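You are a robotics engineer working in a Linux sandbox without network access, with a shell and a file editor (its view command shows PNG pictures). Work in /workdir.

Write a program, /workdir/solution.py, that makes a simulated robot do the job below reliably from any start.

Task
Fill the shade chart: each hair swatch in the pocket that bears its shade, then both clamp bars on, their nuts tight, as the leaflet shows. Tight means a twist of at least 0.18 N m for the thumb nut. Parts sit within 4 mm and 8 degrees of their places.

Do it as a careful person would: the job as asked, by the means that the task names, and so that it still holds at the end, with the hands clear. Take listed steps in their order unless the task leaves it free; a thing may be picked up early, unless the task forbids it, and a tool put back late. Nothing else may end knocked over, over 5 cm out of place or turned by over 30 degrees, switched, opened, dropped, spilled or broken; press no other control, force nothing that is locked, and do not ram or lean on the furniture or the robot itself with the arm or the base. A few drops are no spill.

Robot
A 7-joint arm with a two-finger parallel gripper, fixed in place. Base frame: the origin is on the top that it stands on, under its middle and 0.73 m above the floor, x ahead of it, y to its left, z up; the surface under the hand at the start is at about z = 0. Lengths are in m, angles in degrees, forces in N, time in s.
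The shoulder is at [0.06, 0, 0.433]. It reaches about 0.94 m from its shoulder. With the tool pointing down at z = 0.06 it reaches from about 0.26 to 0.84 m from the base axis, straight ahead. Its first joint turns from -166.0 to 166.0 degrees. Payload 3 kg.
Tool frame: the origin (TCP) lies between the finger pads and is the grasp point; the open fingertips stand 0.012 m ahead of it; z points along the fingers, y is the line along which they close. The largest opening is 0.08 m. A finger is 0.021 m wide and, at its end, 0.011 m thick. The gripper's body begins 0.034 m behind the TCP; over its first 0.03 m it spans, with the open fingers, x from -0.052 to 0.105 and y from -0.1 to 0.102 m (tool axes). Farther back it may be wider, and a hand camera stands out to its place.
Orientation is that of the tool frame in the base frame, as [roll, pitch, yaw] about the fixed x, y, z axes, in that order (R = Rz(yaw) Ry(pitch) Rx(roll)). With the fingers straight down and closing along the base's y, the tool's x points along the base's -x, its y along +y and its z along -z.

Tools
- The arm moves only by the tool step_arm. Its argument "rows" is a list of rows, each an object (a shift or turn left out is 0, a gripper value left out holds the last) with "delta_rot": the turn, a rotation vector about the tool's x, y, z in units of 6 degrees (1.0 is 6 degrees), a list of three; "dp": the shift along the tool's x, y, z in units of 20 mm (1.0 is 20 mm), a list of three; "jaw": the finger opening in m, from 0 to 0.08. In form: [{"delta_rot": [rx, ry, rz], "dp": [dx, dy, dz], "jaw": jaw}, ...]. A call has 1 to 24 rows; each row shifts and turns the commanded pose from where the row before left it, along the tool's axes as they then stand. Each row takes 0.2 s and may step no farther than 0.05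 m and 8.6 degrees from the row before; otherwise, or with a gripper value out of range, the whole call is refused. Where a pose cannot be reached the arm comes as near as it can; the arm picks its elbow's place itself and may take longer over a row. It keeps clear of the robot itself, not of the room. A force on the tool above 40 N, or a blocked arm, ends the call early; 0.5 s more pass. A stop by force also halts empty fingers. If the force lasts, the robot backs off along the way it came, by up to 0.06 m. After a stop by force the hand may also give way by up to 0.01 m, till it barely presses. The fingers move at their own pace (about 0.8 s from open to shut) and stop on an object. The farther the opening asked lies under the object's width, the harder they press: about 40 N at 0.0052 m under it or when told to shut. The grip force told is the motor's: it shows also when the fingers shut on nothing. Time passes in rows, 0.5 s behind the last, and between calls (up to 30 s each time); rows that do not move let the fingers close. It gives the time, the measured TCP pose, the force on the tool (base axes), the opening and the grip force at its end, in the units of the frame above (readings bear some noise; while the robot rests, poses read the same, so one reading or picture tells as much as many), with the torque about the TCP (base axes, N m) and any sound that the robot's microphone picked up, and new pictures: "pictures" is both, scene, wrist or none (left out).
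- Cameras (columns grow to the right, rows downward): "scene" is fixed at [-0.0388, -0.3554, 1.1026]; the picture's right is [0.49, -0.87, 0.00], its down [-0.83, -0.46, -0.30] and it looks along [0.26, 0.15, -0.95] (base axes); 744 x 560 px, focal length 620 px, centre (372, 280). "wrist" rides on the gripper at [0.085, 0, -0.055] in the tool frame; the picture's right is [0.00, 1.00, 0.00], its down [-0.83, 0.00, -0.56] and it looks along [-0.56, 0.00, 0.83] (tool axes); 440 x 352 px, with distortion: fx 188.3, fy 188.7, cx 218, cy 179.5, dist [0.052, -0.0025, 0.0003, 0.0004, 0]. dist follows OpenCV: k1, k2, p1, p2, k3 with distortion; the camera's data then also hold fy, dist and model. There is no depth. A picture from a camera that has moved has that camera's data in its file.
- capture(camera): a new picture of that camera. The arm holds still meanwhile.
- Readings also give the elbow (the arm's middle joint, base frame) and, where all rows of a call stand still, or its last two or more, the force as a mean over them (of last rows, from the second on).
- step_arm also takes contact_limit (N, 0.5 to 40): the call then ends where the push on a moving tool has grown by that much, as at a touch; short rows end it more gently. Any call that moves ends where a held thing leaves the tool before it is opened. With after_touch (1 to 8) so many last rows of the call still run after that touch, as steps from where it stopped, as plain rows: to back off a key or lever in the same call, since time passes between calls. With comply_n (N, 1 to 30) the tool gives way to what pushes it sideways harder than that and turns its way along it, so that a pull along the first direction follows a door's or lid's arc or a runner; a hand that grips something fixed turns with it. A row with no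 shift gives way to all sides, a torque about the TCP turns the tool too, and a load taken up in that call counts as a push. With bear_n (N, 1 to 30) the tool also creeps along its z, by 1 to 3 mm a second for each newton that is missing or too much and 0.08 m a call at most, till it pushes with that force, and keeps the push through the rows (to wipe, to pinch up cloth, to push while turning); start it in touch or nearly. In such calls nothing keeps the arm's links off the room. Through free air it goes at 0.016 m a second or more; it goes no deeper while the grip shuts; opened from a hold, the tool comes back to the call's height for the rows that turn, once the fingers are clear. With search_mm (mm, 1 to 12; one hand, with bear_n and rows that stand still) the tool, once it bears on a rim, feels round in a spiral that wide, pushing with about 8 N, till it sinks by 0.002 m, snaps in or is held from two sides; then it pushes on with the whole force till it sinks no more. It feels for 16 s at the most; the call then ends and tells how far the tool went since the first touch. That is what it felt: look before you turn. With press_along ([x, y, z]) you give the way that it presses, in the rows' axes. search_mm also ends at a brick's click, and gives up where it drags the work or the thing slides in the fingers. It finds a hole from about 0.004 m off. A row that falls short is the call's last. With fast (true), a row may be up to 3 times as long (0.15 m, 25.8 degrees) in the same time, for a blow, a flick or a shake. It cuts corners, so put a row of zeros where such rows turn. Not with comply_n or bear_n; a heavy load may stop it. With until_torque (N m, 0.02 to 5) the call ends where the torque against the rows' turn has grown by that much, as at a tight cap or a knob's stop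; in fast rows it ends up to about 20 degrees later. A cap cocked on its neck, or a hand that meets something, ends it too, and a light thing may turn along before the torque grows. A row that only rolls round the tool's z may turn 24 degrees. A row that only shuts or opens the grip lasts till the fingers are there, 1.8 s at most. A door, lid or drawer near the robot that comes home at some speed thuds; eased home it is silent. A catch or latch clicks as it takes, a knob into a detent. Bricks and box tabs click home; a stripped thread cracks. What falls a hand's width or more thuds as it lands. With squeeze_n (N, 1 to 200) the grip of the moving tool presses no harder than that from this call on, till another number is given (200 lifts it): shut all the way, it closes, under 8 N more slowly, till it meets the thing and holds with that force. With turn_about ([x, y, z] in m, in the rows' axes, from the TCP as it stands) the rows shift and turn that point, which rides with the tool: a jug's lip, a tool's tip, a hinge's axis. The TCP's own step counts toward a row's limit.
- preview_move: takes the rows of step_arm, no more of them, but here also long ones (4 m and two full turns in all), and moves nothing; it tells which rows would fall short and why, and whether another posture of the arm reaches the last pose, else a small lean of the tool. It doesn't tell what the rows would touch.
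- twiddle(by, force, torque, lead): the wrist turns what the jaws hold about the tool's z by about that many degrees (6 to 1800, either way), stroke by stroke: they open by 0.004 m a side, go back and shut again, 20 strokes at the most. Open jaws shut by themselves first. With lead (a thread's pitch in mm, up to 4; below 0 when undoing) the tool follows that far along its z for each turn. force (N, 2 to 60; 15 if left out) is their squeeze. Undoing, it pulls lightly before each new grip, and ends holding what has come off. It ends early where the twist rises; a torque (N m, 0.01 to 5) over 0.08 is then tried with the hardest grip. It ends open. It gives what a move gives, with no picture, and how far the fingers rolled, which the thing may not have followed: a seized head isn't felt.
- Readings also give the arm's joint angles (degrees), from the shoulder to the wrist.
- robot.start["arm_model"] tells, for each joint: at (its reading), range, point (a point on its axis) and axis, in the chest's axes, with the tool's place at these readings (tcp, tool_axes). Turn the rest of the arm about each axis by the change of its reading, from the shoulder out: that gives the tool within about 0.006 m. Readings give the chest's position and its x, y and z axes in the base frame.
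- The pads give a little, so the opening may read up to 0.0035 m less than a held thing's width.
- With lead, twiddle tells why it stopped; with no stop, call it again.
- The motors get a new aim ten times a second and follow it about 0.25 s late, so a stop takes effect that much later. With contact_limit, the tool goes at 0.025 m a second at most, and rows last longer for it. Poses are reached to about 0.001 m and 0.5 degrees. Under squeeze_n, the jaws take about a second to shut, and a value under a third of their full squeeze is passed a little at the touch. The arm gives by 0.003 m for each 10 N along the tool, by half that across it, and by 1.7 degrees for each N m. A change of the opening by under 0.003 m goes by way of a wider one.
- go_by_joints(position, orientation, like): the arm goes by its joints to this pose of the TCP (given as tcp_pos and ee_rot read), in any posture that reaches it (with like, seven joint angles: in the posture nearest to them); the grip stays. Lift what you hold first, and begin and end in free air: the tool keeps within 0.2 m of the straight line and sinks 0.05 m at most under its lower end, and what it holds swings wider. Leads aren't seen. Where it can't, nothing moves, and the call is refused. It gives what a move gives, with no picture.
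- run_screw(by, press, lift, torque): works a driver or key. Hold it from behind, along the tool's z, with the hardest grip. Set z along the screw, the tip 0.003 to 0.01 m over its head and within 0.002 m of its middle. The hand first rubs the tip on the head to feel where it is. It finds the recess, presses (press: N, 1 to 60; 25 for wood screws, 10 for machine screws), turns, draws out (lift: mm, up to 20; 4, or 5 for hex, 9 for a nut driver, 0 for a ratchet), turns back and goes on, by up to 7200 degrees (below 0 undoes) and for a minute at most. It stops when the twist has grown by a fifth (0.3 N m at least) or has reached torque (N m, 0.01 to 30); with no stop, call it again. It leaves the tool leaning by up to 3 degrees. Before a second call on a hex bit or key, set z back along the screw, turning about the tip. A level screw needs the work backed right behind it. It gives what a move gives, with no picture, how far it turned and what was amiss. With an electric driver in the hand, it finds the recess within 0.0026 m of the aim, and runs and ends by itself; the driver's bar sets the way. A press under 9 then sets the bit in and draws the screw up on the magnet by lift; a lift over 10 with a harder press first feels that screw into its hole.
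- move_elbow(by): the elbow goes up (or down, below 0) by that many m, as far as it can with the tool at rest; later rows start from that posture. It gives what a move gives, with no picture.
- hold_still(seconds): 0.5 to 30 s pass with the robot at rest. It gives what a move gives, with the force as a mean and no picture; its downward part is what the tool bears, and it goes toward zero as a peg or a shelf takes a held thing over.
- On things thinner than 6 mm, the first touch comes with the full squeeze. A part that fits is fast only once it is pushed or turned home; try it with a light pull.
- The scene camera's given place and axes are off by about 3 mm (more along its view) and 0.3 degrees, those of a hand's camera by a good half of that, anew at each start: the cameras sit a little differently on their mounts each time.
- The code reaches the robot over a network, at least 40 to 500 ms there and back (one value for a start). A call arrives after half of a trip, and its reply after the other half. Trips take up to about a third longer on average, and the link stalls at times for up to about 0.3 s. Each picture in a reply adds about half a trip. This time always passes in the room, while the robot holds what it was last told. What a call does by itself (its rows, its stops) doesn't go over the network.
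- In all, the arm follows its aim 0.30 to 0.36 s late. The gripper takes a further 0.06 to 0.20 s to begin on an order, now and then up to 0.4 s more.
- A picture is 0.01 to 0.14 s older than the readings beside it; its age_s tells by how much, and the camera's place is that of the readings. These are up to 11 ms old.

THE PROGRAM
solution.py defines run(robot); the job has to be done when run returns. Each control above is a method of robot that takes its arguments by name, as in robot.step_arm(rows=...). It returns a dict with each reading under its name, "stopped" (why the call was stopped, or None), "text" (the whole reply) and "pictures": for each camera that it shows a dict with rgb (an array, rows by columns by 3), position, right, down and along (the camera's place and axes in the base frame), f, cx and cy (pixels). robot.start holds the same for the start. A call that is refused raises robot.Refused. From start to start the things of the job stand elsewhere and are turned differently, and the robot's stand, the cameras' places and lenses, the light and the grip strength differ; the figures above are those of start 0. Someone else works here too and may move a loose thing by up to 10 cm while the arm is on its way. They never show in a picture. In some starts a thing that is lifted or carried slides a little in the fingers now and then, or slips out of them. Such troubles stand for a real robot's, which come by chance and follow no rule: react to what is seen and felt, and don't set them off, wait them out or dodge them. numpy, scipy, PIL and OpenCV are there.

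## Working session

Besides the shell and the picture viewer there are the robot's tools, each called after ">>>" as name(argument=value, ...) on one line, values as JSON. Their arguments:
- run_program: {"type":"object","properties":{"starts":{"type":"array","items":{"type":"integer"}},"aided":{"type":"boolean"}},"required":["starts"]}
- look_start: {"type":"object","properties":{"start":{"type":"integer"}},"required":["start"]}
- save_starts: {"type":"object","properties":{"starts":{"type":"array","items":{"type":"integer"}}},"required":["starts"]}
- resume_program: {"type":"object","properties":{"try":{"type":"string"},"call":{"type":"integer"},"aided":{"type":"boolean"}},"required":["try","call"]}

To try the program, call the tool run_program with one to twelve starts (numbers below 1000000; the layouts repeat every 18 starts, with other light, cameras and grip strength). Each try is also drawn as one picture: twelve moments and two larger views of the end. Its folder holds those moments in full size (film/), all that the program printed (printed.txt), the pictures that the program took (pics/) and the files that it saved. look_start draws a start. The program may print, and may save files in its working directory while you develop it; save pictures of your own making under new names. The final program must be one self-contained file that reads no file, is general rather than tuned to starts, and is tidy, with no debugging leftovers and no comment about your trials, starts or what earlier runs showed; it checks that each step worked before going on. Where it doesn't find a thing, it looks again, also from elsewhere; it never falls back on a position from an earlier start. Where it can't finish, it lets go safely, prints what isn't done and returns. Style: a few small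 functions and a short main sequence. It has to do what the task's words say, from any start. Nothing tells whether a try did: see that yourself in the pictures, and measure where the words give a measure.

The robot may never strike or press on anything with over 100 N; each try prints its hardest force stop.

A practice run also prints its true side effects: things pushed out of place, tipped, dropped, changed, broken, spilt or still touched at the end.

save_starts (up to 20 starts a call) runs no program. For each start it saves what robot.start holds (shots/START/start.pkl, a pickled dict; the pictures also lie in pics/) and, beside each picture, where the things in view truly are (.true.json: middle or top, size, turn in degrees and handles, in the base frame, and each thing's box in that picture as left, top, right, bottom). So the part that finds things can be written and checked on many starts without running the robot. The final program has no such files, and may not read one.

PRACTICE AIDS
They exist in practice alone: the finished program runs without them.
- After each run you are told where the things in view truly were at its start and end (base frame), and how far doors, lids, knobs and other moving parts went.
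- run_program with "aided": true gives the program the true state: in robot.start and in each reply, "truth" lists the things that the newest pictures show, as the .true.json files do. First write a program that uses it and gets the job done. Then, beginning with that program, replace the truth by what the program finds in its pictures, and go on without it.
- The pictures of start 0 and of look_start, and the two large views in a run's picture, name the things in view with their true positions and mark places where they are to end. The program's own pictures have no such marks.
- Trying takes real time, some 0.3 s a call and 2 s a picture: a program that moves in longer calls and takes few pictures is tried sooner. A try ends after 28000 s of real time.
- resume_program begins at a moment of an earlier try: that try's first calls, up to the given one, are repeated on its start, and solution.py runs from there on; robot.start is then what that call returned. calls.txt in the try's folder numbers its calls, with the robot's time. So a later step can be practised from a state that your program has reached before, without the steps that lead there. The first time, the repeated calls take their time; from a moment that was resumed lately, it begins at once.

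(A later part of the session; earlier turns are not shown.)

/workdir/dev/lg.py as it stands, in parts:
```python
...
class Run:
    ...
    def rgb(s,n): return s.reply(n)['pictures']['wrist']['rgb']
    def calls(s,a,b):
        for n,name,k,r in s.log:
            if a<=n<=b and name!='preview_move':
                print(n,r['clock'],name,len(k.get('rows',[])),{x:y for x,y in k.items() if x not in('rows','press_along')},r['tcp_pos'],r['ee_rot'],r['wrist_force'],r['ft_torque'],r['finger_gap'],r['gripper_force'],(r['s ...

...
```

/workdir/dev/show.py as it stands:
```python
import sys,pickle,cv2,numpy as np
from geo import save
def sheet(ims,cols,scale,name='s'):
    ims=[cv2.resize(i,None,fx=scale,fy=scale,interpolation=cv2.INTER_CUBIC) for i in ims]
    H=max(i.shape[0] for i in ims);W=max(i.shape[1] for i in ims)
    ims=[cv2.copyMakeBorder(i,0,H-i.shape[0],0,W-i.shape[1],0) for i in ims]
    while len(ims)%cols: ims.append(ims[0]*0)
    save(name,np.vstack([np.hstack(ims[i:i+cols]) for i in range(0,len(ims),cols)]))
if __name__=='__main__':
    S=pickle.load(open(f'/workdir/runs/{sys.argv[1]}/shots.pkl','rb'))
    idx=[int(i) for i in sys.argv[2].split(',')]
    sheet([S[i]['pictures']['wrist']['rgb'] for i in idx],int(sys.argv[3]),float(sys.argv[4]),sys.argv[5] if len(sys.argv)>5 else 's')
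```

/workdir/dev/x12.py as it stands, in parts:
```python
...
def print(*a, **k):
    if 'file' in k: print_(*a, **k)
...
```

>>> run_program(starts=[100,101,102,103,104,105,106,107,108,109,110,111])

```text
start 100: the program ran to its end; ended at 1185 s after 527 calls; force stops 0; side effects: none; picture: runs/037_start100/film.png
truly, at the start (base frame, m): black hair swatch middle [0.458, 0.123, 0.009], turned -106.0 degrees; brown hair swatch middle [0.318, -0.363, 0.009], turned -94.0 degrees; gold hair swatch middle [0.207, 0.181, 0.009], turned -103.0 degrees; cream hair swatch middle [0.093, -0.331, 0.009], turned -69.0 degrees; grey hair swatch middle [0.293, -0.517, 0.009], turned -122.0 degrees; orange hair swatch middle [0.478, 0.246, 0.009], turned -92.0 degrees; red hair swatch middle [0.16, -0.484, 0.009], turned -97.0 degrees; pink hair swatch middle [0.311, 0.193, 0.009], turned -121.0 degrees; purple hair swatch middle [0.231, -0.332, 0.009], turned -115.0 degrees; blue hair swatch middle [0.412, 0.288, 0.009], turned -98.0 degrees; green hair swatch middle [0.177, -0.414, 0.009], turned -92.0 degrees; clamp bar middle [0.358, 0.119, 0.006], turned -10.0 degrees; clamp bar middle [0.279, -0.31, 0.006], turned -10.0 degrees; thumb nut middle [0.518, 0.16, 0.009], turned -107.0 degrees; thumb nut middle [0.396, -0.426, 0.009], turned -97.0 degrees; leaflet middle [0.593, -0.145, 0.133], turned -100.0 degrees
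truly, at the end (base frame, m): black hair swatch middle [0.353, 0.015, 0.019], turned -102.0 degrees; brown hair swatch middle [0.347, -0.023, 0.019], turned -100.0 degrees; gold hair swatch middle [0.34, -0.06, 0.019], turned -100.0 degrees; cream hair swatch middle [0.326, -0.136, 0.019], turned -100.0 degrees; grey hair swatch middle [0.319, -0.173, 0.019], turned -98.0 degrees; orange hair swatch middle [0.312, -0.209, 0.019], turned -103.0 degrees; red hair swatch middle [0.25, 0.034, 0.019], turned -102.0 degrees; pink hair swatch middle [0.243, -0.005, 0.019], turned -98.0 degrees; purple hair swatch middle [0.236, -0.041, 0.019], turned -101.0 degrees; blue hair swatch middle [0.222, -0.117, 0.019], turned -100.0 degrees; teal hair swatch middle [0.216, -0.154, 0.019], turned -99.0 degrees; green hair swatch middle [0.209, -0.192, 0.019], turned -98.0 degrees; clamp bar middle [0.256, -0.084, 0.035], turned -100.0 degrees; clamp bar middle [0.36, -0.102, 0.035], turned -100.0 degrees; thumb nut middle [0.36, -0.103, 0.05], turned 146.0 degrees; thumb nut middle [0.257, -0.084, 0.05], turned -65.0 degrees
swatch 3: there is no room to get there
swatch 11: the arm cannot reach there
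The chart is filled, both bars are on and both nuts are tight.

start 101: the program ran to its end; ended at 950 s after 443 calls; force stops 0; side effects: none; picture: runs/037_start101/film.png
truly, at the start (base frame, m): black hair swatch middle [0.393, 0.199, 0.009], turned -102.0 degrees; brown hair swatch middle [0.379, -0.321, 0.009], turned -127.0 degrees; cream hair swatch middle [0.086, -0.253, 0.009], turned -130.0 degrees; grey hair swatch middle [0.315, -0.451, 0.009], turned -102.0 degrees; orange hair swatch middle [0.511, 0.294, 0.009], turned -98.0 degrees; red hair swatch middle [0.062, -0.385, 0.009], turned -120.0 degrees; pink hair swatch middle [0.3, 0.259, 0.009], turned -124.0 degrees; purple hair swatch middle [0.289, -0.251, 0.009], turned -101.0 degrees; blue hair swatch middle [0.468, 0.391, 0.009], turned -128.0 degrees; teal hair swatch middle [0.359, 0.386, 0.009], turned -78.0 degrees; green hair swatch middle [0.188, -0.37, 0.009], turned -81.0 degrees; clamp bar middle [0.345, 0.177, 0.006], turned -9.0 degrees; clamp bar middle [0.258, -0.213, 0.006], turned -12.0 degrees; thumb nut middle [0.515, 0.192, 0.009], turned -96.0 degrees; thumb nut middle [0.363, -0.389, 0.009], turned -81.0 degrees; leaflet middle [0.59, -0.069, 0.133], turned -102.0 degrees
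truly, at the end (base frame, m): black hair swatch middle [0.353, 0.085, 0.019], turned -100.0 degrees; brown hair swatch middle [0.346, 0.048, 0.019], turned -101.0 degrees; gold hair swatch middle [0.34, 0.01, 0.019], turned -100.0 degrees; cream hair swatch middle [0.326, -0.064, 0.019], turned -102.0 degrees; grey hair swatch middle [0.319, -0.103, 0.019], turned -98.0 degrees; orange hair swatch middle [0.312, -0.14, 0.019], turned -98.0 degrees; red hair swatch middle [0.25, 0.105, 0.019], turned -103.0 degrees; pink hair swatch middle [0.243, 0.067, 0.019], turned -100.0 degrees; purple hair swatch middle [0.237, 0.029, 0.019], turned -100.0 degrees; blue hair swatch middle [0.223, -0.046, 0.019], turned -99.0 degrees; teal hair swatch middle [0.215, -0.083, 0.019], turned -101.0 degrees; green hair swatch middle [0.209, -0.12, 0.019], turned -102.0 degrees; clamp bar middle [0.257, -0.013, 0.035], turned 79.0 degrees; clamp bar middle [0.36, -0.032, 0.035], turned 80.0 degrees; thumb nut middle [0.36, -0.032, 0.05], turned 140.0 degrees; thumb nut middle [0.257, -0.013, 0.05], turned -51.0 degrees
swatch 1: the fingers closed to 0 mm
swatch 4: it has slipped out of the fingers
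The chart is filled, both bars are on and both nuts are tight.

start 102: the program ran to its end; ended at 1072 s after 443 calls; force stops 0; side effects: none; picture: runs/037_start102/film.png
truly, at the start (base frame, m): black hair swatch middle [0.397, 0.151, 0.009], turned -98.0 degrees; brown hair swatch middle [0.354, -0.362, 0.009], turned -126.0 degrees; gold hair swatch middle [0.199, 0.286, 0.009], turned -95.0 degrees; cream hair swatch middle [0.05, -0.304, 0.009], turned -97.0 degrees; grey hair swatch middle [0.288, -0.534, 0.009], turned -80.0 degrees; orange hair swatch middle [0.431, 0.222, 0.009], turned -91.0 degrees; red hair swatch middle [0.206, -0.491, 0.009], turned -115.0 degrees; pink hair swatch middle [0.235, 0.117, 0.009], turned -94.0 degrees; purple hair swatch middle [0.298, -0.403, 0.009], turned -128.0 degrees; blue hair swatch middle [0.38, 0.347, 0.009], turned -126.0 degrees; teal hair swatch middle [0.292, 0.329, 0.009], turned -76.0 degrees; green hair swatch middle [0.124, -0.403, 0.009], turned -118.0 degrees; clamp bar middle [0.358, 0.119, 0.006], turned -10.0 degrees; clamp bar middle [0.279, -0.31, 0.006], turned -10.0 degrees; thumb nut middle [0.499, 0.158, 0.009], turned -114.0 degrees; thumb nut middle [0.397, -0.44, 0.009], turned -91.0 degrees
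truly, at the end (base frame, m): black hair swatch middle [0.353, 0.014, 0.019], turned -98.0 degrees; brown hair swatch middle [0.346, -0.023, 0.019], turned -100.0 degrees; gold hair swatch middle [0.339, -0.06, 0.019], turned -100.0 degrees; cream hair swatch middle [0.326, -0.136, 0.019], turned -99.0 degrees; grey hair swatch middle [0.319, -0.173, 0.019], turned -99.0 degrees; orange hair swatch middle [0.312, -0.211, 0.019], turned -100.0 degrees; red hair swatch middle [0.25, 0.033, 0.019], turned -100.0 degrees; pink hair swatch middle [0.243, -0.005, 0.019], turned -99.0 degrees; purple hair swatch middle [0.237, -0.041, 0.019], turned -101.0 degrees; blue hair swatch middle [0.223, -0.117, 0.019], turned -99.0 degrees; teal hair swatch middle [0.216, -0.153, 0.019], turned -100.0 degrees; green hair swatch middle [0.209, -0.191, 0.019], turned -99.0 degrees; clamp bar middle [0.257, -0.084, 0.035], turned -100.0 degrees; clamp bar middle [0.36, -0.103, 0.035], turned -100.0 degrees; thumb nut middle [0.36, -0.103, 0.05], turned 135.0 degrees; thumb nut middle [0.257, -0.084, 0.05], turned -74.0 degrees
The chart is filled, both bars are on and both nuts are tight.

start 103: the program ran to its end; ended at 1020 s after 456 calls; force stops 0; side effects: none; picture: runs/037_start103/film.png
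truly, at the start (base frame, m): black hair swatch middle [0.403, 0.209, 0.009], turned -95.0 degrees; brown hair swatch middle [0.371, -0.327, 0.009], turned -99.0 degrees; gold hair swatch middle [0.181, 0.352, 0.009], turned -84.0 degrees; cream hair swatch middle [0.189, -0.247, 0.009], turned -89.0 degrees; grey hair swatch middle [0.364, -0.457, 0.009], turned -133.0 degrees; orange hair swatch middle [0.452, 0.299, 0.009], turned -79.0 degrees; pink hair swatch middle [0.302, 0.268, 0.009], turned -112.0 degrees; purple hair swatch middle [0.248, -0.397, 0.009], turned -122.0 degrees; blue hair swatch middle [0.458, 0.38, 0.009], turned -122.0 degrees; teal hair swatch middle [0.315, 0.42, 0.009], turned -117.0 degrees; green hair swatch middle [0.105, -0.284, 0.009], turned -72.0 degrees; clamp bar middle [0.358, 0.19, 0.006], turned -10.0 degrees; clamp bar middle [0.28, -0.239, 0.006], turned -10.0 degrees; thumb nut middle [0.502, 0.252, 0.009], turned -110.0 degrees; thumb nut middle [0.475, -0.346, 0.009], turned -111.0 degrees; leaflet middle [0.589, -0.067, 0.133], turned -100.0 degrees
truly, at the end (base frame, m): black hair swatch middle [0.353, 0.085, 0.019], turned -101.0 degrees; brown hair swatch middle [0.346, 0.048, 0.019], turned -101.0 degrees; gold hair swatch middle [0.339, 0.009, 0.019], turned -98.0 degrees; cream hair swatch middle [0.326, -0.063, 0.019], turned -102.0 degrees; grey hair swatch middle [0.319, -0.101, 0.019], turned -100.0 degrees; orange hair swatch middle [0.313, -0.139, 0.019], turned -100.0 degrees; red hair swatch middle [0.25, 0.104, 0.019], turned -101.0 degrees; pink hair swatch middle [0.243, 0.068, 0.019], turned -103.0 degrees; purple hair swatch middle [0.236, 0.028, 0.019], turned -99.0 degrees; blue hair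 swatch middle [0.223, -0.045, 0.019], turned -102.0 degrees; teal hair swatch middle [0.216, -0.082, 0.019], turned -101.0 degrees; green hair swatch middle [0.209, -0.12, 0.019], turned -101.0 degrees; clamp bar middle [0.36, -0.032, 0.035], turned 80.0 degrees; clamp bar middle [0.257, -0.013, 0.035], turned 79.0 degrees; thumb nut middle [0.36, -0.032, 0.05], turned 152.0 degrees; thumb nut middle [0.257, -0.013, 0.05], turned -54.0 degrees
swatch 1: it has shifted between the fingers
The chart is filled, both bars are on and both nuts are tight.

start 104: the program ran to its end; ended at 995 s after 416 calls; force stops 0; side effects: none; picture: runs/037_start104/film.png
truly, at the start (base frame, m): black hair swatch middle [0.441, 0.209, 0.009], turned -77.0 degrees; brown hair swatch middle [0.315, -0.278, 0.009], turned -106.0 degrees; gold hair swatch middle [0.193, 0.258, 0.009], turned -120.0 degrees; cream hair swatch middle [0.152, -0.27, 0.009], turned -95.0 degrees; grey hair swatch middle [0.327, -0.432, 0.009], turned -72.0 degrees; orange hair swatch middle [0.515, 0.286, 0.009], turned -59.0 degrees; red hair swatch middle [0.111, -0.41, 0.009], turned -81.0 degrees; pink hair swatch middle [0.317, 0.268, 0.009], turned -142.0 degrees; purple hair swatch middle [0.267, -0.377, 0.009], turned -94.0 degrees; blue hair swatch middle [0.474, 0.375, 0.009], turned -105.0 degrees; teal hair swatch middle [0.214, 0.358, 0.009], turned -81.0 degrees; green hair swatch middle [0.177, -0.343, 0.009], turned -92.0 degrees; clamp bar middle [0.353, 0.172, 0.006], turned -8.0 degrees; clamp bar middle [0.28, -0.239, 0.006], turned -10.0 degrees; thumb nut middle [0.528, 0.196, 0.009], turned -77.0 degrees; thumb nut middle [0.374, -0.363, 0.009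], turned -112.0 degrees
truly, at the end (base frame, m): black hair swatch middle [0.354, 0.085, 0.019], turned -101.0 degrees; brown hair swatch middle [0.347, 0.049, 0.019], turned -103.0 degrees; gold hair swatch middle [0.34, 0.011, 0.019], turned -103.0 degrees; cream hair swatch middle [0.326, -0.065, 0.019], turned -100.0 degrees; grey hair swatch middle [0.319, -0.103, 0.019], turned -99.0 degrees; orange hair swatch middle [0.312, -0.138, 0.019], turned -102.0 degrees; red hair swatch middle [0.25, 0.105, 0.019], turned -101.0 degrees; pink hair swatch middle [0.244, 0.067, 0.019], turned -100.0 degrees; purple hair swatch middle [0.237, 0.03, 0.019], turned -102.0 degrees; blue hair swatch middle [0.223, -0.045, 0.019], turned -102.0 degrees; teal hair swatch middle [0.216, -0.082, 0.019], turned -102.0 degrees; green hair swatch middle [0.209, -0.119, 0.019], turned -102.0 degrees; clamp bar middle [0.257, -0.013, 0.035], turned -100.0 degrees; clamp bar middle [0.36, -0.032, 0.035], turned 80.0 degrees; thumb nut middle [0.36, -0.032, 0.05], turned 172.0 degrees; thumb nut middle [0.257, -0.013, 0.05], turned -97.0 degrees
far bar: the fingers met something on the way down
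The chart is filled, both bars are on and both nuts are tight.

start 105: the program ran to its end; ended at 1038 s after 451 calls; force stops 0; side effects: none; picture: runs/037_start105/film.png
truly, at the start (base frame, m): black hair swatch middle [0.403, 0.08, 0.009], turned -120.0 degrees; brown hair swatch middle [0.231, -0.272, 0.009], turned -120.0 degrees; gold hair swatch middle [0.183, 0.277, 0.009], turned -107.0 degrees; cream hair swatch middle [0.151, -0.312, 0.009], turned -95.0 degrees; grey hair swatch middle [0.319, -0.535, 0.009], turned -89.0 degrees; orange hair swatch middle [0.421, 0.19, 0.009], turned -115.0 degrees; pink hair swatch middle [0.199, 0.165, 0.009], turned -73.0 degrees; purple hair swatch middle [0.417, -0.453, 0.009], turned -110.0 degrees; blue hair swatch middle [0.455, 0.287, 0.009], turned -73.0 degrees; teal hair swatch middle [0.239, 0.331, 0.009], turned -95.0 degrees; green hair swatch middle [0.204, -0.47, 0.009], turned -71.0 degrees; clamp bar middle [0.358, 0.119, 0.006], turned -10.0 degrees; clamp bar middle [0.279, -0.31, 0.006], turned -10.0 degrees; thumb nut middle [0.555, 0.149, 0.009], turned -135.0 degrees; thumb nut middle [0.467, -0.404, 0.009], turned -99.0 degrees; leaflet middle [0.593, -0.145, 0.133], turned -100.0 degrees
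truly, at the end (base frame, m): black hair swatch middle [0.353, 0.014, 0.019], turned -101.0 degrees; brown hair swatch middle [0.347, -0.023, 0.019], turned -100.0 degrees; gold hair swatch middle [0.34, -0.061, 0.019], turned -98.0 degrees; cream hair swatch middle [0.326, -0.134, 0.019], turned -102.0 degrees; grey hair swatch middle [0.319, -0.173, 0.019], turned -99.0 degrees; orange hair swatch middle [0.313, -0.209, 0.019], turned -102.0 degrees; red hair swatch middle [0.25, 0.033, 0.019], turned -100.0 degrees; pink hair swatch middle [0.243, -0.005, 0.019], turned -100.0 degrees; purple hair swatch middle [0.237, -0.042, 0.019], turned -100.0 degrees; blue hair swatch middle [0.222, -0.117, 0.019], turned -100.0 degrees; teal hair swatch middle [0.216, -0.153, 0.019], turned -100.0 degrees; green hair swatch middle [0.209, -0.191, 0.019], turned -100.0 degrees; clamp bar middle [0.257, -0.084, 0.035], turned -100.0 degrees; clamp bar middle [0.36, -0.103, 0.035], turned -100.0 degrees; thumb nut middle [0.36, -0.103, 0.05], turned 118.0 degrees; thumb nut middle [0.257, -0.084, 0.05], turned -23.0 degrees
The chart is filled, both bars are on and both nuts are tight.

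start 106: the program ran to its end; ended at 1029 s after 443 calls; force stops 1, the hardest at 40 N; side effects: none; picture: runs/037_start106/film.png
truly, at the start (base frame, m): black hair swatch middle [0.237, 0.416, 0.009], turned -49.0 degrees; brown hair swatch middle [0.498, -0.017, 0.009], turned -84.0 degrees; gold hair swatch middle [-0.081, 0.296, 0.009], turned -60.0 degrees; cream hair swatch middle [0.308, -0.164, 0.009], turned -26.0 degrees; grey hair swatch middle [0.608, -0.143, 0.009], turned -33.0 degrees; orange hair swatch middle [0.099, 0.421, 0.009], turned -47.0 degrees; red hair swatch middle [0.429, -0.267, 0.009], turned -82.0 degrees; pink hair swatch middle [0.032, 0.293, 0.009], turned -64.0 degrees; purple hair swatch middle [0.526, -0.106, 0.009], turned -56.0 degrees; blue hair swatch middle [0.093, 0.532, 0.009], turned -66.0 degrees; teal hair swatch middle [-0.026, 0.44, 0.009], turned -27.0 degrees; green hair swatch middle [0.4, -0.197, 0.009], turned -80.0 degrees; clamp bar middle [0.169, 0.338, 0.006], turned 35.0 degrees; clamp bar middle [0.417, -0.021, 0.006], turned 35.0 degrees; thumb nut middle [0.215, 0.487, 0.009], turned -76.0 degrees; thumb nut middle [0.59, -0.022, 0.009], turned -18.0 degrees
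truly, at the end (base frame, m): black hair swatch middle [0.239, 0.261, 0.019], turned -58.0 degrees; brown hair swatch middle [0.261, 0.229, 0.019], turned -56.0 degrees; gold hair swatch middle [0.283, 0.197, 0.019], turned -54.0 degrees; cream hair swatch middle [0.326, 0.135, 0.019], turned -55.0 degrees; grey hair swatch middle [0.348, 0.103, 0.019], turned -53.0 degrees; orange hair swatch middle [0.369, 0.073, 0.019], turned -56.0 degrees; red hair swatch middle [0.153, 0.2, 0.019], turned -55.0 degrees; pink hair swatch middle [0.175, 0.17, 0.019], turned -55.0 degrees; purple hair swatch middle [0.196, 0.139, 0.019], turned -58.0 degrees; blue hair swatch middle [0.239, 0.076, 0.019], turned -58.0 degrees; teal hair swatch middle [0.261, 0.044, 0.019], turned -55.0 degrees; green hair swatch middle [0.283, 0.013, 0.019], turned -54.0 degrees; clamp bar middle [0.327, 0.182, 0.035], turned -55.0 degrees; clamp bar middle [0.24, 0.122, 0.035], turned -55.0 degrees; thumb nut middle [0.327, 0.182, 0.05], turned -172.0 degrees; thumb nut middle [0.241, 0.122, 0.05], turned -5.0 degrees
The chart is filled, both bars are on and both nuts are tight.

start 107: the program ran to its end; ended at 953 s after 409 calls; force stops 0; side effects: none; picture: runs/037_start107/film.png
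truly, at the start (base frame, m): black hair swatch middle [0.444, 0.155, 0.009], turned -131.0 degrees; brown hair swatch middle [0.327, -0.345, 0.009], turned -94.0 degrees; gold hair swatch middle [0.231, 0.27, 0.009], turned -72.0 degrees; cream hair swatch middle [0.22, -0.341, 0.009], turned -135.0 degrees; grey hair swatch middle [0.298, -0.504, 0.009], turned -133.0 degrees; orange hair swatch middle [0.37, 0.239, 0.009], turned -93.0 degrees; red hair swatch middle [0.101, -0.38, 0.009], turned -96.0 degrees; pink hair swatch middle [0.19, 0.171, 0.009], turned -79.0 degrees; purple hair swatch middle [0.28, -0.428, 0.009], turned -101.0 degrees; blue hair swatch middle [0.457, 0.32, 0.009], turned -112.0 degrees; teal hair swatch middle [0.158, 0.306, 0.009], turned -108.0 degrees; green hair swatch middle [0.158, -0.452, 0.009], turned -119.0 degrees; clamp bar middle [0.358, 0.119, 0.006], turned -10.0 degrees; clamp bar middle [0.279, -0.31, 0.006], turned -10.0 degrees; thumb nut middle [0.49, 0.215, 0.009], turned -74.0 degrees; thumb nut middle [0.372, -0.445, 0.009], turned -133.0 degrees
truly, at the end (base frame, m): black hair swatch middle [0.354, 0.014, 0.019], turned -101.0 degrees; brown hair swatch middle [0.346, -0.024, 0.019], turned -98.0 degrees; gold hair swatch middle [0.339, -0.06, 0.019], turned -101.0 degrees; cream hair swatch middle [0.326, -0.136, 0.019], turned -98.0 degrees; grey hair swatch middle [0.319, -0.173, 0.019], turned -99.0 degrees; orange hair swatch middle [0.312, -0.21, 0.019], turned -99.0 degrees; red hair swatch middle [0.25, 0.034, 0.019], turned -100.0 degrees; pink hair swatch middle [0.243, -0.004, 0.019], turned -100.0 degrees; purple hair swatch middle [0.236, -0.043, 0.019], turned -98.0 degrees; blue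 hair swatch middle [0.222, -0.118, 0.019], turned -98.0 degrees; teal hair swatch middle [0.216, -0.153, 0.019], turned -100.0 degrees; green hair swatch middle [0.209, -0.191, 0.019], turned -99.0 degrees; clamp bar middle [0.257, -0.085, 0.035], turned -100.0 degrees; clamp bar middle [0.361, -0.103, 0.035], turned -100.0 degrees; thumb nut middle [0.36, -0.103, 0.05], turned -152.0 degrees; thumb nut middle [0.257, -0.084, 0.05], turned -118.0 degrees
The chart is filled, both bars are on and both nuts are tight.

start 108: the program ran to its end; ended at 1002 s after 457 calls; force stops 0; side effects: none; picture: runs/037_start108/film.png
truly, at the start (base frame, m): black hair swatch middle [0.376, 0.142, 0.009], turned -85.0 degrees; brown hair swatch middle [0.427, -0.365, 0.009], turned -110.0 degrees; gold hair swatch middle [0.24, 0.251, 0.009], turned -122.0 degrees; cream hair swatch middle [0.117, -0.306, 0.009], turned -91.0 degrees; grey hair swatch middle [0.285, -0.54, 0.009], turned -79.0 degrees; orange hair swatch middle [0.4, 0.227, 0.009], turned -93.0 degrees; red hair swatch middle [0.064, -0.451, 0.009], turned -108.0 degrees; pink hair swatch middle [0.184, 0.129, 0.009], turned -81.0 degrees; purple hair swatch middle [0.253, -0.359, 0.009], turned -81.0 degrees; blue hair swatch middle [0.437, 0.305, 0.009], turned -97.0 degrees; green hair swatch middle [0.2, -0.418, 0.009], turned -119.0 degrees; clamp bar middle [0.35, 0.107, 0.006], turned -3.0 degrees; clamp bar middle [0.279, -0.31, 0.006], turned -10.0 degrees; thumb nut middle [0.5, 0.17, 0.009], turned -96.0 degrees; thumb nut middle [0.353, -0.465, 0.009], turned -70.0 degrees; leaflet middle [0.593, -0.145, 0.133], turned -100.0 degrees
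truly, at the end (base frame, m): black hair swatch middle [0.353, 0.013, 0.019], turned -98.0 degrees; brown hair swatch middle [0.346, -0.023, 0.019], turned -101.0 degrees; gold hair swatch middle [0.339, -0.061, 0.019], turned -99.0 degrees; cream hair swatch middle [0.326, -0.136, 0.019], turned -99.0 degrees; grey hair swatch middle [0.319, -0.172, 0.019], turned -102.0 degrees; orange hair swatch middle [0.312, -0.209, 0.019], turned -101.0 degrees; red hair swatch middle [0.25, 0.033, 0.019], turned -101.0 degrees; pink hair swatch middle [0.243, -0.004, 0.019], turned -100.0 degrees; purple hair swatch middle [0.236, -0.043, 0.019], turned -98.0 degrees; blue hair swatch middle [0.223, -0.117, 0.019], turned -99.0 degrees; teal hair swatch middle [0.215, -0.154, 0.019], turned -99.0 degrees; green hair swatch middle [0.209, -0.192, 0.019], turned -100.0 degrees; clamp bar middle [0.36, -0.102, 0.035], turned -100.0 degrees; clamp bar middle [0.257, -0.084, 0.035], turned 80.0 degrees; thumb nut middle [0.36, -0.103, 0.05], turned 157.0 degrees; thumb nut middle [0.257, -0.084, 0.05], turned -56.0 degrees
swatch 11: it did not go in
The chart is filled, both bars are on and both nuts are tight.

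start 109: the program ran to its end; ended at 1019 s after 462 calls; force stops 0; side effects: none; picture: runs/037_start109/film.png
truly, at the start (base frame, m): black hair swatch middle [0.364, 0.127, 0.009], turned -112.0 degrees; brown hair swatch middle [0.339, -0.362, 0.009], turned -85.0 degrees; gold hair swatch middle [0.185, 0.27, 0.009], turned -109.0 degrees; cream hair swatch middle [0.233, -0.333, 0.009], turned -123.0 degrees; grey hair swatch middle [0.332, -0.536, 0.009], turned -101.0 degrees; orange hair swatch middle [0.4, 0.227, 0.009], turned -93.0 degrees; pink hair swatch middle [0.243, 0.14, 0.009], turned -105.0 degrees; purple hair swatch middle [0.375, -0.464, 0.009], turned -111.0 degrees; blue hair swatch middle [0.528, 0.26, 0.009], turned -109.0 degrees; teal hair swatch middle [0.341, 0.34, 0.009], turned -120.0 degrees; green hair swatch middle [0.211, -0.46, 0.009], turned -64.0 degrees; clamp bar middle [0.356, 0.102, 0.006], turned -8.0 degrees; clamp bar middle [0.279, -0.31, 0.006], turned -10.0 degrees; thumb nut middle [0.479, 0.176, 0.009], turned -74.0 degrees; thumb nut middle [0.446, -0.427, 0.009], turned -112.0 degrees; leaflet middle [0.593, -0.145, 0.133], turned -100.0 degrees
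truly, at the end (base frame, m): black hair swatch middle [0.353, 0.014, 0.019], turned -100.0 degrees; brown hair swatch middle [0.346, -0.022, 0.019], turned -101.0 degrees; gold hair swatch middle [0.34, -0.061, 0.019], turned -99.0 degrees; cream hair swatch middle [0.326, -0.135, 0.019], turned -101.0 degrees; grey hair swatch middle [0.319, -0.174, 0.019], turned -98.0 degrees; orange hair swatch middle [0.312, -0.21, 0.019], turned -100.0 degrees; red hair swatch middle [0.25, 0.033, 0.019], turned -99.0 degrees; pink hair swatch middle [0.243, -0.005, 0.019], turned -99.0 degrees; purple hair swatch middle [0.236, -0.042, 0.019], turned -100.0 degrees; blue hair swatch middle [0.222, -0.117, 0.019], turned -99.0 degrees; teal hair swatch middle [0.216, -0.154, 0.019], turned -99.0 degrees; green hair swatch middle [0.209, -0.19, 0.019], turned -101.0 degrees; clamp bar middle [0.36, -0.103, 0.035], turned 80.0 degrees; clamp bar middle [0.256, -0.084, 0.035], turned -100.0 degrees; thumb nut middle [0.36, -0.103, 0.05], turned 179.0 degrees; thumb nut middle [0.257, -0.084, 0.05], turned -70.0 degrees
swatch 5: the fingers closed to 0 mm
The chart is filled, both bars are on and both nuts are tight.

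start 110: the program ran to its end; ended at 1257 s after 478 calls; force stops 0; side effects: none; picture: runs/037_start110/film.png
truly, at the start (base frame, m): black hair swatch middle [0.403, 0.076, 0.009], turned -104.0 degrees; brown hair swatch middle [0.321, -0.286, 0.009], turned -116.0 degrees; gold hair swatch middle [0.298, 0.25, 0.009], turned -102.0 degrees; cream hair swatch middle [0.116, -0.363, 0.009], turned -97.0 degrees; grey hair swatch middle [0.352, -0.5, 0.009], turned -79.0 degrees; orange hair swatch middle [0.395, 0.203, 0.009], turned -97.0 degrees; red hair swatch middle [0.141, -0.465, 0.009], turned -106.0 degrees; pink hair swatch middle [0.304, 0.184, 0.009], turned -136.0 degrees; purple hair swatch middle [0.265, -0.361, 0.009], turned -126.0 degrees; blue hair swatch middle [0.504, 0.302, 0.009], turned -85.0 degrees; green hair swatch middle [0.177, -0.414, 0.009], turned -92.0 degrees; clamp bar middle [0.358, 0.119, 0.006], turned -10.0 degrees; clamp bar middle [0.279, -0.31, 0.006], turned -10.0 degrees; thumb nut middle [0.504, 0.186, 0.009], turned -104.0 degrees; thumb nut middle [0.429, -0.444, 0.009], turned -102.0 degrees; leaflet middle [0.593, -0.145, 0.133], turned -100.0 degrees
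truly, at the end (base frame, m): black hair swatch middle [0.354, 0.015, 0.019], turned -101.0 degrees; brown hair swatch middle [0.346, -0.023, 0.019], turned -100.0 degrees; gold hair swatch middle [0.34, -0.061, 0.019], turned -99.0 degrees; cream hair swatch middle [0.326, -0.134, 0.019], turned -101.0 degrees; grey hair swatch middle [0.319, -0.173, 0.019], turned -98.0 degrees; orange hair swatch middle [0.313, -0.21, 0.019], turned -100.0 degrees; red hair swatch middle [0.25, 0.034, 0.019], turned -102.0 degrees; pink hair swatch middle [0.244, -0.004, 0.019], turned -100.0 degrees; purple hair swatch middle [0.237, -0.042, 0.019], turned -101.0 degrees; blue hair swatch middle [0.222, -0.116, 0.019], turned -100.0 degrees; teal hair swatch middle [0.216, -0.153, 0.019], turned -101.0 degrees; green hair swatch middle [0.209, -0.191, 0.019], turned -99.0 degrees; clamp bar middle [0.257, -0.085, 0.035], turned -100.0 degrees; clamp bar middle [0.361, -0.102, 0.035], turned -100.0 degrees; thumb nut middle [0.36, -0.103, 0.05], turned 158.0 degrees; thumb nut middle [0.257, -0.084, 0.05], turned -45.0 degrees
swatch 7: it did not go in
swatch 8: it has slipped out of the fingers
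The chart is filled, both bars are on and both nuts are tight.

start 111: the program ran to its end; ended at 910 s after 429 calls; force stops 0; side effects: none; picture: runs/037_start111/film.png
truly, at the start (base frame, m): black hair swatch middle [0.452, 0.093, 0.009], turned -98.0 degrees; brown hair swatch middle [0.386, -0.397, 0.009], turned -84.0 degrees; gold hair swatch middle [0.149, 0.258, 0.009], turned -73.0 degrees; cream hair swatch middle [0.088, -0.269, 0.009], turned -70.0 degrees; grey hair swatch middle [0.253, -0.521, 0.009], turned -65.0 degrees; orange hair swatch middle [0.47, 0.225, 0.009], turned -109.0 degrees; red hair swatch middle [0.086, -0.425, 0.009], turned -87.0 degrees; pink hair swatch middle [0.215, 0.2, 0.009], turned -126.0 degrees; purple hair swatch middle [0.194, -0.33, 0.009], turned -137.0 degrees; blue hair swatch middle [0.431, 0.333, 0.009], turned -87.0 degrees; teal hair swatch middle [0.266, 0.346, 0.009], turned -102.0 degrees; green hair swatch middle [0.189, -0.42, 0.009], turned -98.0 degrees; clamp bar middle [0.263, 0.125, 0.006], turned -1.0 degrees; clamp bar middle [0.279, -0.31, 0.006], turned -10.0 degrees; thumb nut middle [0.495, 0.147, 0.009], turned -71.0 degrees; thumb nut middle [0.483, -0.413, 0.009], turned -112.0 degrees
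truly, at the end (base frame, m): black hair swatch middle [0.353, 0.015, 0.019], turned -103.0 degrees; brown hair swatch middle [0.346, -0.023, 0.019], turned -101.0 degrees; gold hair swatch middle [0.339, -0.062, 0.019], turned -98.0 degrees; cream hair swatch middle [0.326, -0.136, 0.019], turned -99.0 degrees; grey hair swatch middle [0.319, -0.173, 0.019], turned -99.0 degrees; orange hair swatch middle [0.312, -0.21, 0.019], turned -100.0 degrees; red hair swatch middle [0.25, 0.033, 0.019], turned -101.0 degrees; pink hair swatch middle [0.243, -0.005, 0.019], turned -99.0 degrees; purple hair swatch middle [0.236, -0.042, 0.019], turned -99.0 degrees; blue hair swatch middle [0.222, -0.117, 0.019], turned -100.0 degrees; teal hair swatch middle [0.216, -0.153, 0.019], turned -103.0 degrees; green hair swatch middle [0.209, -0.191, 0.019], turned -100.0 degrees; clamp bar middle [0.256, -0.083, 0.035], turned 80.0 degrees; clamp bar middle [0.359, -0.103, 0.035], turned -100.0 degrees; thumb nut middle [0.36, -0.103, 0.05], turned 168.0 degrees; thumb nut middle [0.257, -0.084, 0.05], turned -58.0 degrees
swatch 2: the fingers closed to 0 mm
The chart is filled, both bars are on and both nuts are tight.
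```

```bash
cd /workdir/dev; cp -r src src_037; for s in 100 101 103 104 108 109 110 111; do echo == $s; grep -h -B4 "SETBACK" ../runs/037_start$s/log.txt | grep -v "\] go \|=====" | sed 's/np.float64//g; s/array//g; s/ hair swatch//g; s/  */ /g' | cut -c1-150; done; python - <<'EOF'
from lg import *
R=Run('037_start106')
for n,name,k,r in R.log:
    if r.get('stopped') and 'force' in str(r['stopped']) and 'contact' not in str(r['stopped']) and not k.get('contact_limit'): R.calls(n-1,n+1)
EOF
```

```text
== 100
[ 104 194.0] PREVIEW would fall short: row 3, 4, 5, 6, 12, 13, 15, 16, 17, 19 (row 3: joint 5, 6 at its end (1 is at the shoulder); short by 0.019 m a
[ 105 194.0] PREVIEW would fall short: row 2, 3, 4, 5, 6, 7, 12, 13, 14, 15, 16, 17, 18, 19, 21 (row 2: joint 5, 6 at its end (1 is at the shoulder); 
[ 106 194.0] PREVIEW would fall short: row 2, 3, 4, 5, 6, 12, 13, 15, 16, 17, 19 (row 2: joint 5, 6 at its end (1 is at the shoulder); short by 0.005 
[ 107 194.0] PREVIEW would fall short: row 5, 6, 7, 8, 9 (row 5: joint 5, 6 at its end (1 is at the shoulder); short by 0.004 m and 8.0 degrees; anoth
[ 107 194.0] SETBACK swatch 3 there is no room to get there
--
[ 294 557.4] move swatch 11 True
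[ 301 576.9] gripped 0.0685
[ 302 576.9] PREVIEW would fall short: row 22 (row 22: the arm would meet the robot's body; short by 0.012 m and 0.0 degrees; no clear posture reaches
[ 302 576.9] SETBACK swatch 11 the arm cannot reach there
== 101
[ 30 57.6] seen swatch [419.11 194.45] -13.0 0.8872 None
[ 30 57.6] move swatch 10 True
[ 35 67.9] gripped 0.0
[ 36 69.9] SETBACK swatch 1 the fingers closed to 0 mm
--
[ 102 189.4] gripped 0.0166
[ 102 189.4] slide 0.1 None
[ 106 194.8] SETBACK swatch 4 it has slipped out of the fingers
== 103
[ 45 94.6] gripped 0.0168
[ 45 94.6] slide -0.3 None
[ 47 98.8] carried 0.0167 0.4352 0.9396
[ 47 98.8] SETBACK swatch 1 it has shifted between the fingers
== 104
[ 250 508.6] seen bar [353.49 172.37] -8.1 0.9174 None
[ 250 508.6] grip 2 30.0 0.0 0.028
[ 255 520.7] SETBACK far bar the fingers met something on the way down
== 108
[ 242 458.8] carried 0.0168 0.9414 0.9414
[ 245 463.8] lowered [-0.79 -2.08 5.6 ] [0.5, 0.1, 0.5]
[ 246 473.8] felt [ 1.23 -11.47 5.2 ] None
[ 246 473.8] SETBACK swatch 11 it did not go in
== 109
[ 118 237.4] seen swatch [ 358.95 -539.52] -13.375 0.7854 None
[ 118 237.4] grip 0 20.0 0.013 0.03
[ 124 246.3] gripped 0.0
[ 125 248.0] SETBACK swatch 5 the fingers closed to 0 mm
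== 110
[ 160 379.7] carried 0.0166 0.9952 0.9952
[ 163 386.6] lowered [ 0.22 -0.02 3.1 ] [1.1, -0.6, -2.5]
[ 164 404.8] felt [4.59 1.09 2.6 ] None
[ 164 404.8] SETBACK swatch 7 it did not go in
--
[ 199 489.2] gripped 0.0166
[ 199 489.2] slide 1.3 None
[ 202 495.2] SETBACK swatch 8 it has slipped out of the fingers
== 111
[ 57 105.1] seen swatch [ 413.45 -394.7 ] 4.875 0.9407 None
[ 57 105.1] move swatch 0 True
[ 62 113.5] gripped 0.0
[ 63 115.0] SETBACK swatch 2 the fingers closed to 0 mm
```

```bash
cd /workdir/dev; python - <<'EOF'
from lg import *
def show(R,a,b):
    for n,name,k,r in R.log:
        if a<=n<=b and name!='preview_move':
            print(n,len(k.get('rows',[])),[x for x in k if x not in('rows','press_along')],np.round(np.array(r['tcp_pos'])*1e3,1).tolist(),r['ee_rot'],r['wrist_force'],np.round(r['joint angles']).astype(int).tolist(),(r['stopped'] or '')[:70])
R=Run('037_start106')
for n,name,k,r in R.log:
    if r.get('stopped') and '40' in str(r['stopped']): print(106);show(R,n-1,n+1)
for s,a,b in ((104,252,255),(108,242,246),(110,160,164)): print(s);show(Run(f'037_start{s}'),a,b)
ims=[Run('037_start104').rgb(250),Run('037_start108').rgb(242),Run('037_start110').rgb(160)]
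sheet([i.copy() for i in ims],3,1.3,'s1')
EOF
grep -h "felt" ../runs/03[27]_*/log.txt | cut -c1-90
```

```text
106
303 2 [] [292.9, 46.2, 77.9] [-179.8, -20.2, 124.5] [-0.2, 0.4, -0.7] [-18, 26, 28, 163, 68, 7, -4] 
304 17 ['contact_limit'] [292.6, 46.9, 46.1] [-180.0, -20.1, 124.6] [-1.1, 0.5, 0.9] [-24, 38, 32, 158, 74, -2, -14] stopped in row 17: the force on the tool passed its limit at 40 N (the
305 2 [] [292.3, 46.8, 45.4] [-179.8, -20.3, 124.5] [0.6, -0.2, 0.6] [-24, 38, 32, 158, 74, -2, -14] 
104
252 24 [] [354.8, 172.5, 86.7] [-179.9, -29.8, -8.9] [-0.4, 0.7, 0.7] [33, 24, -1, 152, -134, 26, -5] 
253 5 [] [354.2, 173.2, 36.6] [-179.9, -29.8, -8.5] [0.0, 0.1, -0.4] [32, 35, 2, 147, -139, 31, 0] 
254 2 [] [353.7, 172.3, 35.8] [-179.9, -29.8, -8.5] [0.1, 0.4, -0.2] [32, 35, 2, 147, -139, 32, 1] 
255 4 ['contact_limit'] [353.7, 172.3, 25.1] [179.9, -29.5, -8.3] [1.2, 0.1, 1.7] [31, 37, 2, 145, -140, 32, 1] stopped in row 4: the force on the tool changed by as much as was aske
108
242 0 ['by'] [256.1, -158.6, 59.8] [-179.6, -20.0, 169.3] [0.3, -0.1, 0.6] [-14, 29, -15, 163, 6, 8, -24] 
243 2 [] [255.6, -161.2, 55.4] [-179.6, -20.0, 169.3] [-0.1, 0.9, -0.1] [-15, 30, -14, 162, 6, 8, -24] 
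244 2 [] [255.7, -161.2, 55.5] [-179.6, -20.0, 169.3] [0.1, 0.1, 0.2] [-15, 30, -14, 162, 6, 8, -24] 
245 13 ['contact_limit'] [254.6, -162.8, 37.5] [-179.6, -20.0, 169.3] [0.5, 0.1, 0.5] [-17, 34, -12, 160, 6, 5, -24] stopped in row 11: the force on the tool changed by as much as was ask
246 4 ['bear_n', 'search_mm'] [254.9, -172.4, 37.1] [-179.7, -20.0, 172.9] [1.6, 1.0, 9.3] [-16, 35, -14, 160, 4, 5, -26] 
110
160 4 ['pictures'] [288.4, 25.8, 52.5] [-180.0, -20.1, 170.0] [0.5, 0.5, 0.2] [-3, 29, 8, 164, 11, 6, 3] 
161 2 [] [291.2, 26.9, 54.5] [-180.0, -20.1, 170.0] [-0.1, -0.7, 0.2] [-3, 29, 7, 164, 11, 7, 4] 
162 2 [] [290.5, 25.9, 54.4] [-180.0, -20.1, 170.0] [0.1, 0.3, -0.5] [-3, 29, 7, 164, 11, 7, 3] 
163 13 ['contact_limit'] [290.9, 25.9, 33.1] [-180.0, -20.1, 169.9] [1.1, -0.6, -2.5] [-3, 34, 7, 162, 10, 4, 3] stopped in row 13: the force on the tool changed by as much as was ask
164 4 ['bear_n', 'search_mm'] [295.4, 26.2, 32.6] [-178.8, -21.7, 168.8] [-0.3, -25.4, 5.3] [-1, 34, 6, 160, 11, 7, 4] 
[ 115  275.5] felt [ 0.82  0.19 -0.2 ] stopped in row 4: it sank and bears again, or is he
[ 109  251.1] felt [0.26 0.04 0.  ] stopped in row 4: it sank and bears again, or is held 
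[ 244  521.2] felt [ 0.14 -0.72 -0.  ] stopped in row 4: it sank and bears again, or is he
[ 324  697.8] felt [0.53 0.05 5.7 ] stopped in row 4: it sank and bears again, or is held 
[  83  186.9] felt [0.01 0.16 1.2 ] stopped in row 4: it sank and bears again, or is held 
[ 100  221.3] felt [ 0.28 -0.41 -0.1 ] stopped in row 4: it sank and bears again, or is he
[ 117  257.2] felt [ 0.54 -0.08  0.1 ] stopped in row 4: it sank and bears again, or is he
[ 134  294.5] felt [ 1.07  0.27 -0.6 ] stopped in row 4: it sank and bears again, or is he
[ 233  511.2] felt [0.48 0.43 0.1 ] stopped in row 4: it sank and bears again, or is held 
[ 262  576.3] felt [ 0.6  0.1 -0.3] stopped in row 4: it sank and bears again, or is held 
[ 280  627.0] felt [ 1.03 -0.23 -0.1 ] None
[ 316  704.6] felt [0.7 0.1 0.1] stopped in row 4: it sank and bears again, or is held fro
[ 424  930.2] felt [0.31 0.07 5.6 ] stopped in row 4: it sank and bears again, or is held 
[ 480 1115.4] felt [ 0.15 -0.08  5.7 ] stopped in row 4: it sank and bears again, or is he
[ 117  273.2] felt [ 0.8  -0.31 -0.5 ] stopped in row 4: it sank and bears again, or is he
[ 167  393.7] felt [0.09 0.46 0.1 ] stopped in row 4: it sank and bears again, or is held 
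[ 247  570.9] felt [0.   0.16 0.  ] stopped in row 4: it sank and bears again, or is held 
[  53  136.5] felt [ 1.22 -0.72 -0.4 ] stopped in row 4: it sank and bears again, or is he
[ 149  344.3] felt [0.77 0.45 0.2 ] stopped in row 4: it sank and bears again, or is held 
[ 167  385.4] felt [ 0.72  0.32 -0.4 ] stopped in row 4: it sank and bears again, or is he
[ 224  507.2] felt [ 0.41 -0.36 -0.4 ] stopped in row 4: it sank and bears again, or is he
[ 108  225.2] felt [ 0.02 -0.19 -0.2 ] stopped in row 4: it sank and bears again, or is he
[ 160  337.1] felt [ 0.79 -0.5   0.  ] stopped in row 4: it sank and bears again, or is he
[ 243  498.3] felt [ 0.8  0.1 -0.4] stopped in row 4: it sank and bears again, or is held 
[  72  176.7] felt [0.52 0.43 0.3 ] stopped in row 4: it sank and bears again, or is held 
[ 150  377.4] felt [ 4.52  0.15 -2.4 ] stopped in row 4: it sank and bears again, or is he
[ 167  422.4] felt [ 1.58 -0.7   0.1 ] stopped in row 4: it sank and bears again, or is he
[ 185  475.2] felt [ 0.55  0.51 -0.3 ] None
[ 259  637.4] felt [ 0.84  0.09 -0.1 ] stopped in row 4: it sank and bears again, or is he
[ 277  677.9] felt [ 0.81  0.02 -0.3 ] stopped in row 4: it sank and bears again, or is he
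[ 295  718.9] felt [ 0.98  0.1  -0.2 ] stopped in row 4: it sank and bears again, or is he
[ 362  866.7] felt [-0.15 -0.04  5.4 ] stopped in row 4: it sank and bears again, or is he
[ 224  441.8] felt [ 0.48 -0.23 -0.2 ] stopped in row 4: it sank and bears again, or is he
[ 323  633.1] felt [ 1.71 -0.15  6.  ] stopped in row 4: it sank and bears again, or is he
[  53  123.9] felt [ 1.24 -0.37  0.  ] None
[  70  164.3] felt [ 2.29 -0.12 -0.7 ] stopped in row 4: it sank and bears again, or is he
[ 221  417.2] felt [ 0.9   0.54 -0.5 ] stopped in row 4: it sank and bears again, or is he
[ 239  454.4] felt [ 0.8   0.52 -0.1 ] stopped in row 4: it sank and bears again, or is he
[ 335  661.9] felt [ 1.05  0.53 -0.2 ] stopped in row 4: it sank and bears again, or is he
[  69  148.6] felt [-0.25  0.48 -0.1 ] stopped in row 4: it sank and bears again, or is he
[ 118  246.1] felt [-0.02  0.57 -0.1 ] stopped in row 4: it sank and bears again, or is he
[ 136  285.2] felt [ 0.45  0.23 -0.2 ] stopped in row 4: it sank and bears again, or is he
[ 153  325.4] felt [ 1.64  0.21 -0.6 ] stopped in row 4: it sank and bears again, or is he
[ 185  395.9] felt [ 0.22  0.35 -0.2 ] stopped in row 4: it sank and bears again, or is he
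[ 220  468.5] felt [ 0.01  0.15 -0.3 ] stopped in row 4: it sank and bears again, or is he
[ 239  509.8] felt [0.17 0.41 0.  ] stopped in row 4: it sank and bears again, or is held 
[ 256  544.4] felt [ 0.36  0.12 -0.7 ] stopped in row 4: it sank and bears again, or is he
[ 283  549.4] felt [ 1.04 -0.12 -0.4 ] stopped in row 4: it sank and bears again, or is he
[  99  206.1] felt [ 1.98  0.56 -0.1 ] stopped in row 4: it sank and bears again, or is he
[ 116  241.9] felt [ 1.44  0.61 -0.6 ] stopped in row 4: it sank and bears again, or is he
[ 167  345.9] felt [ 0.9   0.26 -0.5 ] stopped in row 4: it sank and bears again, or is he
[  79  166.7] felt [ 4.37  0.45 -3.1 ] stopped in row 4: it sank and bears again, or is he
[  97  200.9] felt [ 0.25  0.33 -0.3 ] stopped in row 4: it sank and bears again, or is he
[ 130  271.5] felt [ 1.15 -0.31 -0.7 ] stopped in row 4: it sank and bears again, or is he
[ 181  367.0] felt [ 3.08 -0.01 -3.7 ] stopped in row 4: it sank and bears again, or is he
[ 229  472.6] felt [ 3.3   0.22 -2.6 ] stopped in row 4: it sank and bears again, or is he
[ 147  283.3] felt [ 1.98  0.29 -1.  ] None
[ 165  321.3] felt [ 1.17  0.2  -0.2 ] stopped in row 4: it sank and bears again, or is he
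[ 246  473.8] felt [  1.23 -11.47   5.2 ] None
[  97  200.2] felt [ 0.72 -0.34 -0.3 ] stopped in row 4: it sank and bears again, or is he
[  54  137.4] felt [ 0.8   0.64 -0.  ] stopped in row 4: it sank and bears again, or is he
[ 130  315.9] felt [ 1.09  0.47 -0.4 ] None
[ 164  404.8] felt [4.59 1.09 2.6 ] None
[ 246  594.6] felt [ 0.61  0.24 -0.3 ] stopped in row 4: it sank and bears again, or is he
[ 296  705.4] felt [ 0.58 -0.49 -0.3 ] stopped in row 4: it sank and bears again, or is he
[ 313  743.6] felt [ 0.21  0.39 -0.3 ] stopped in row 4: it sank and bears again, or is he
[ 341  808.8] felt [1.03 1.04 1.7 ] stopped in row 4: it sank and bears again, or is held 
[ 358  854.2] felt [ 0.9  -0.24 -0.8 ] stopped in row 4: it sank and bears again, or is he
[ 250  438.7] felt [ 0.74 -0.04 -0.1 ] stopped in row 4: it sank and bears again, or is he
[ 267  471.4] felt [ 0.73  0.72 -0.  ] stopped in row 4: it sank and bears again, or is heTraceback (most recent call last):
  File "<stdin>", line 10, in <module>
  File "/workdir/dev/lg.py", line 15, in rgb
    def rgb(s,n): return s.reply(n)['pictures']['wrist']['rgb']
                         ~~~~~~~~~~~~~~~~~~~~~~^^^^^^^^^
KeyError: 'wrist'
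```

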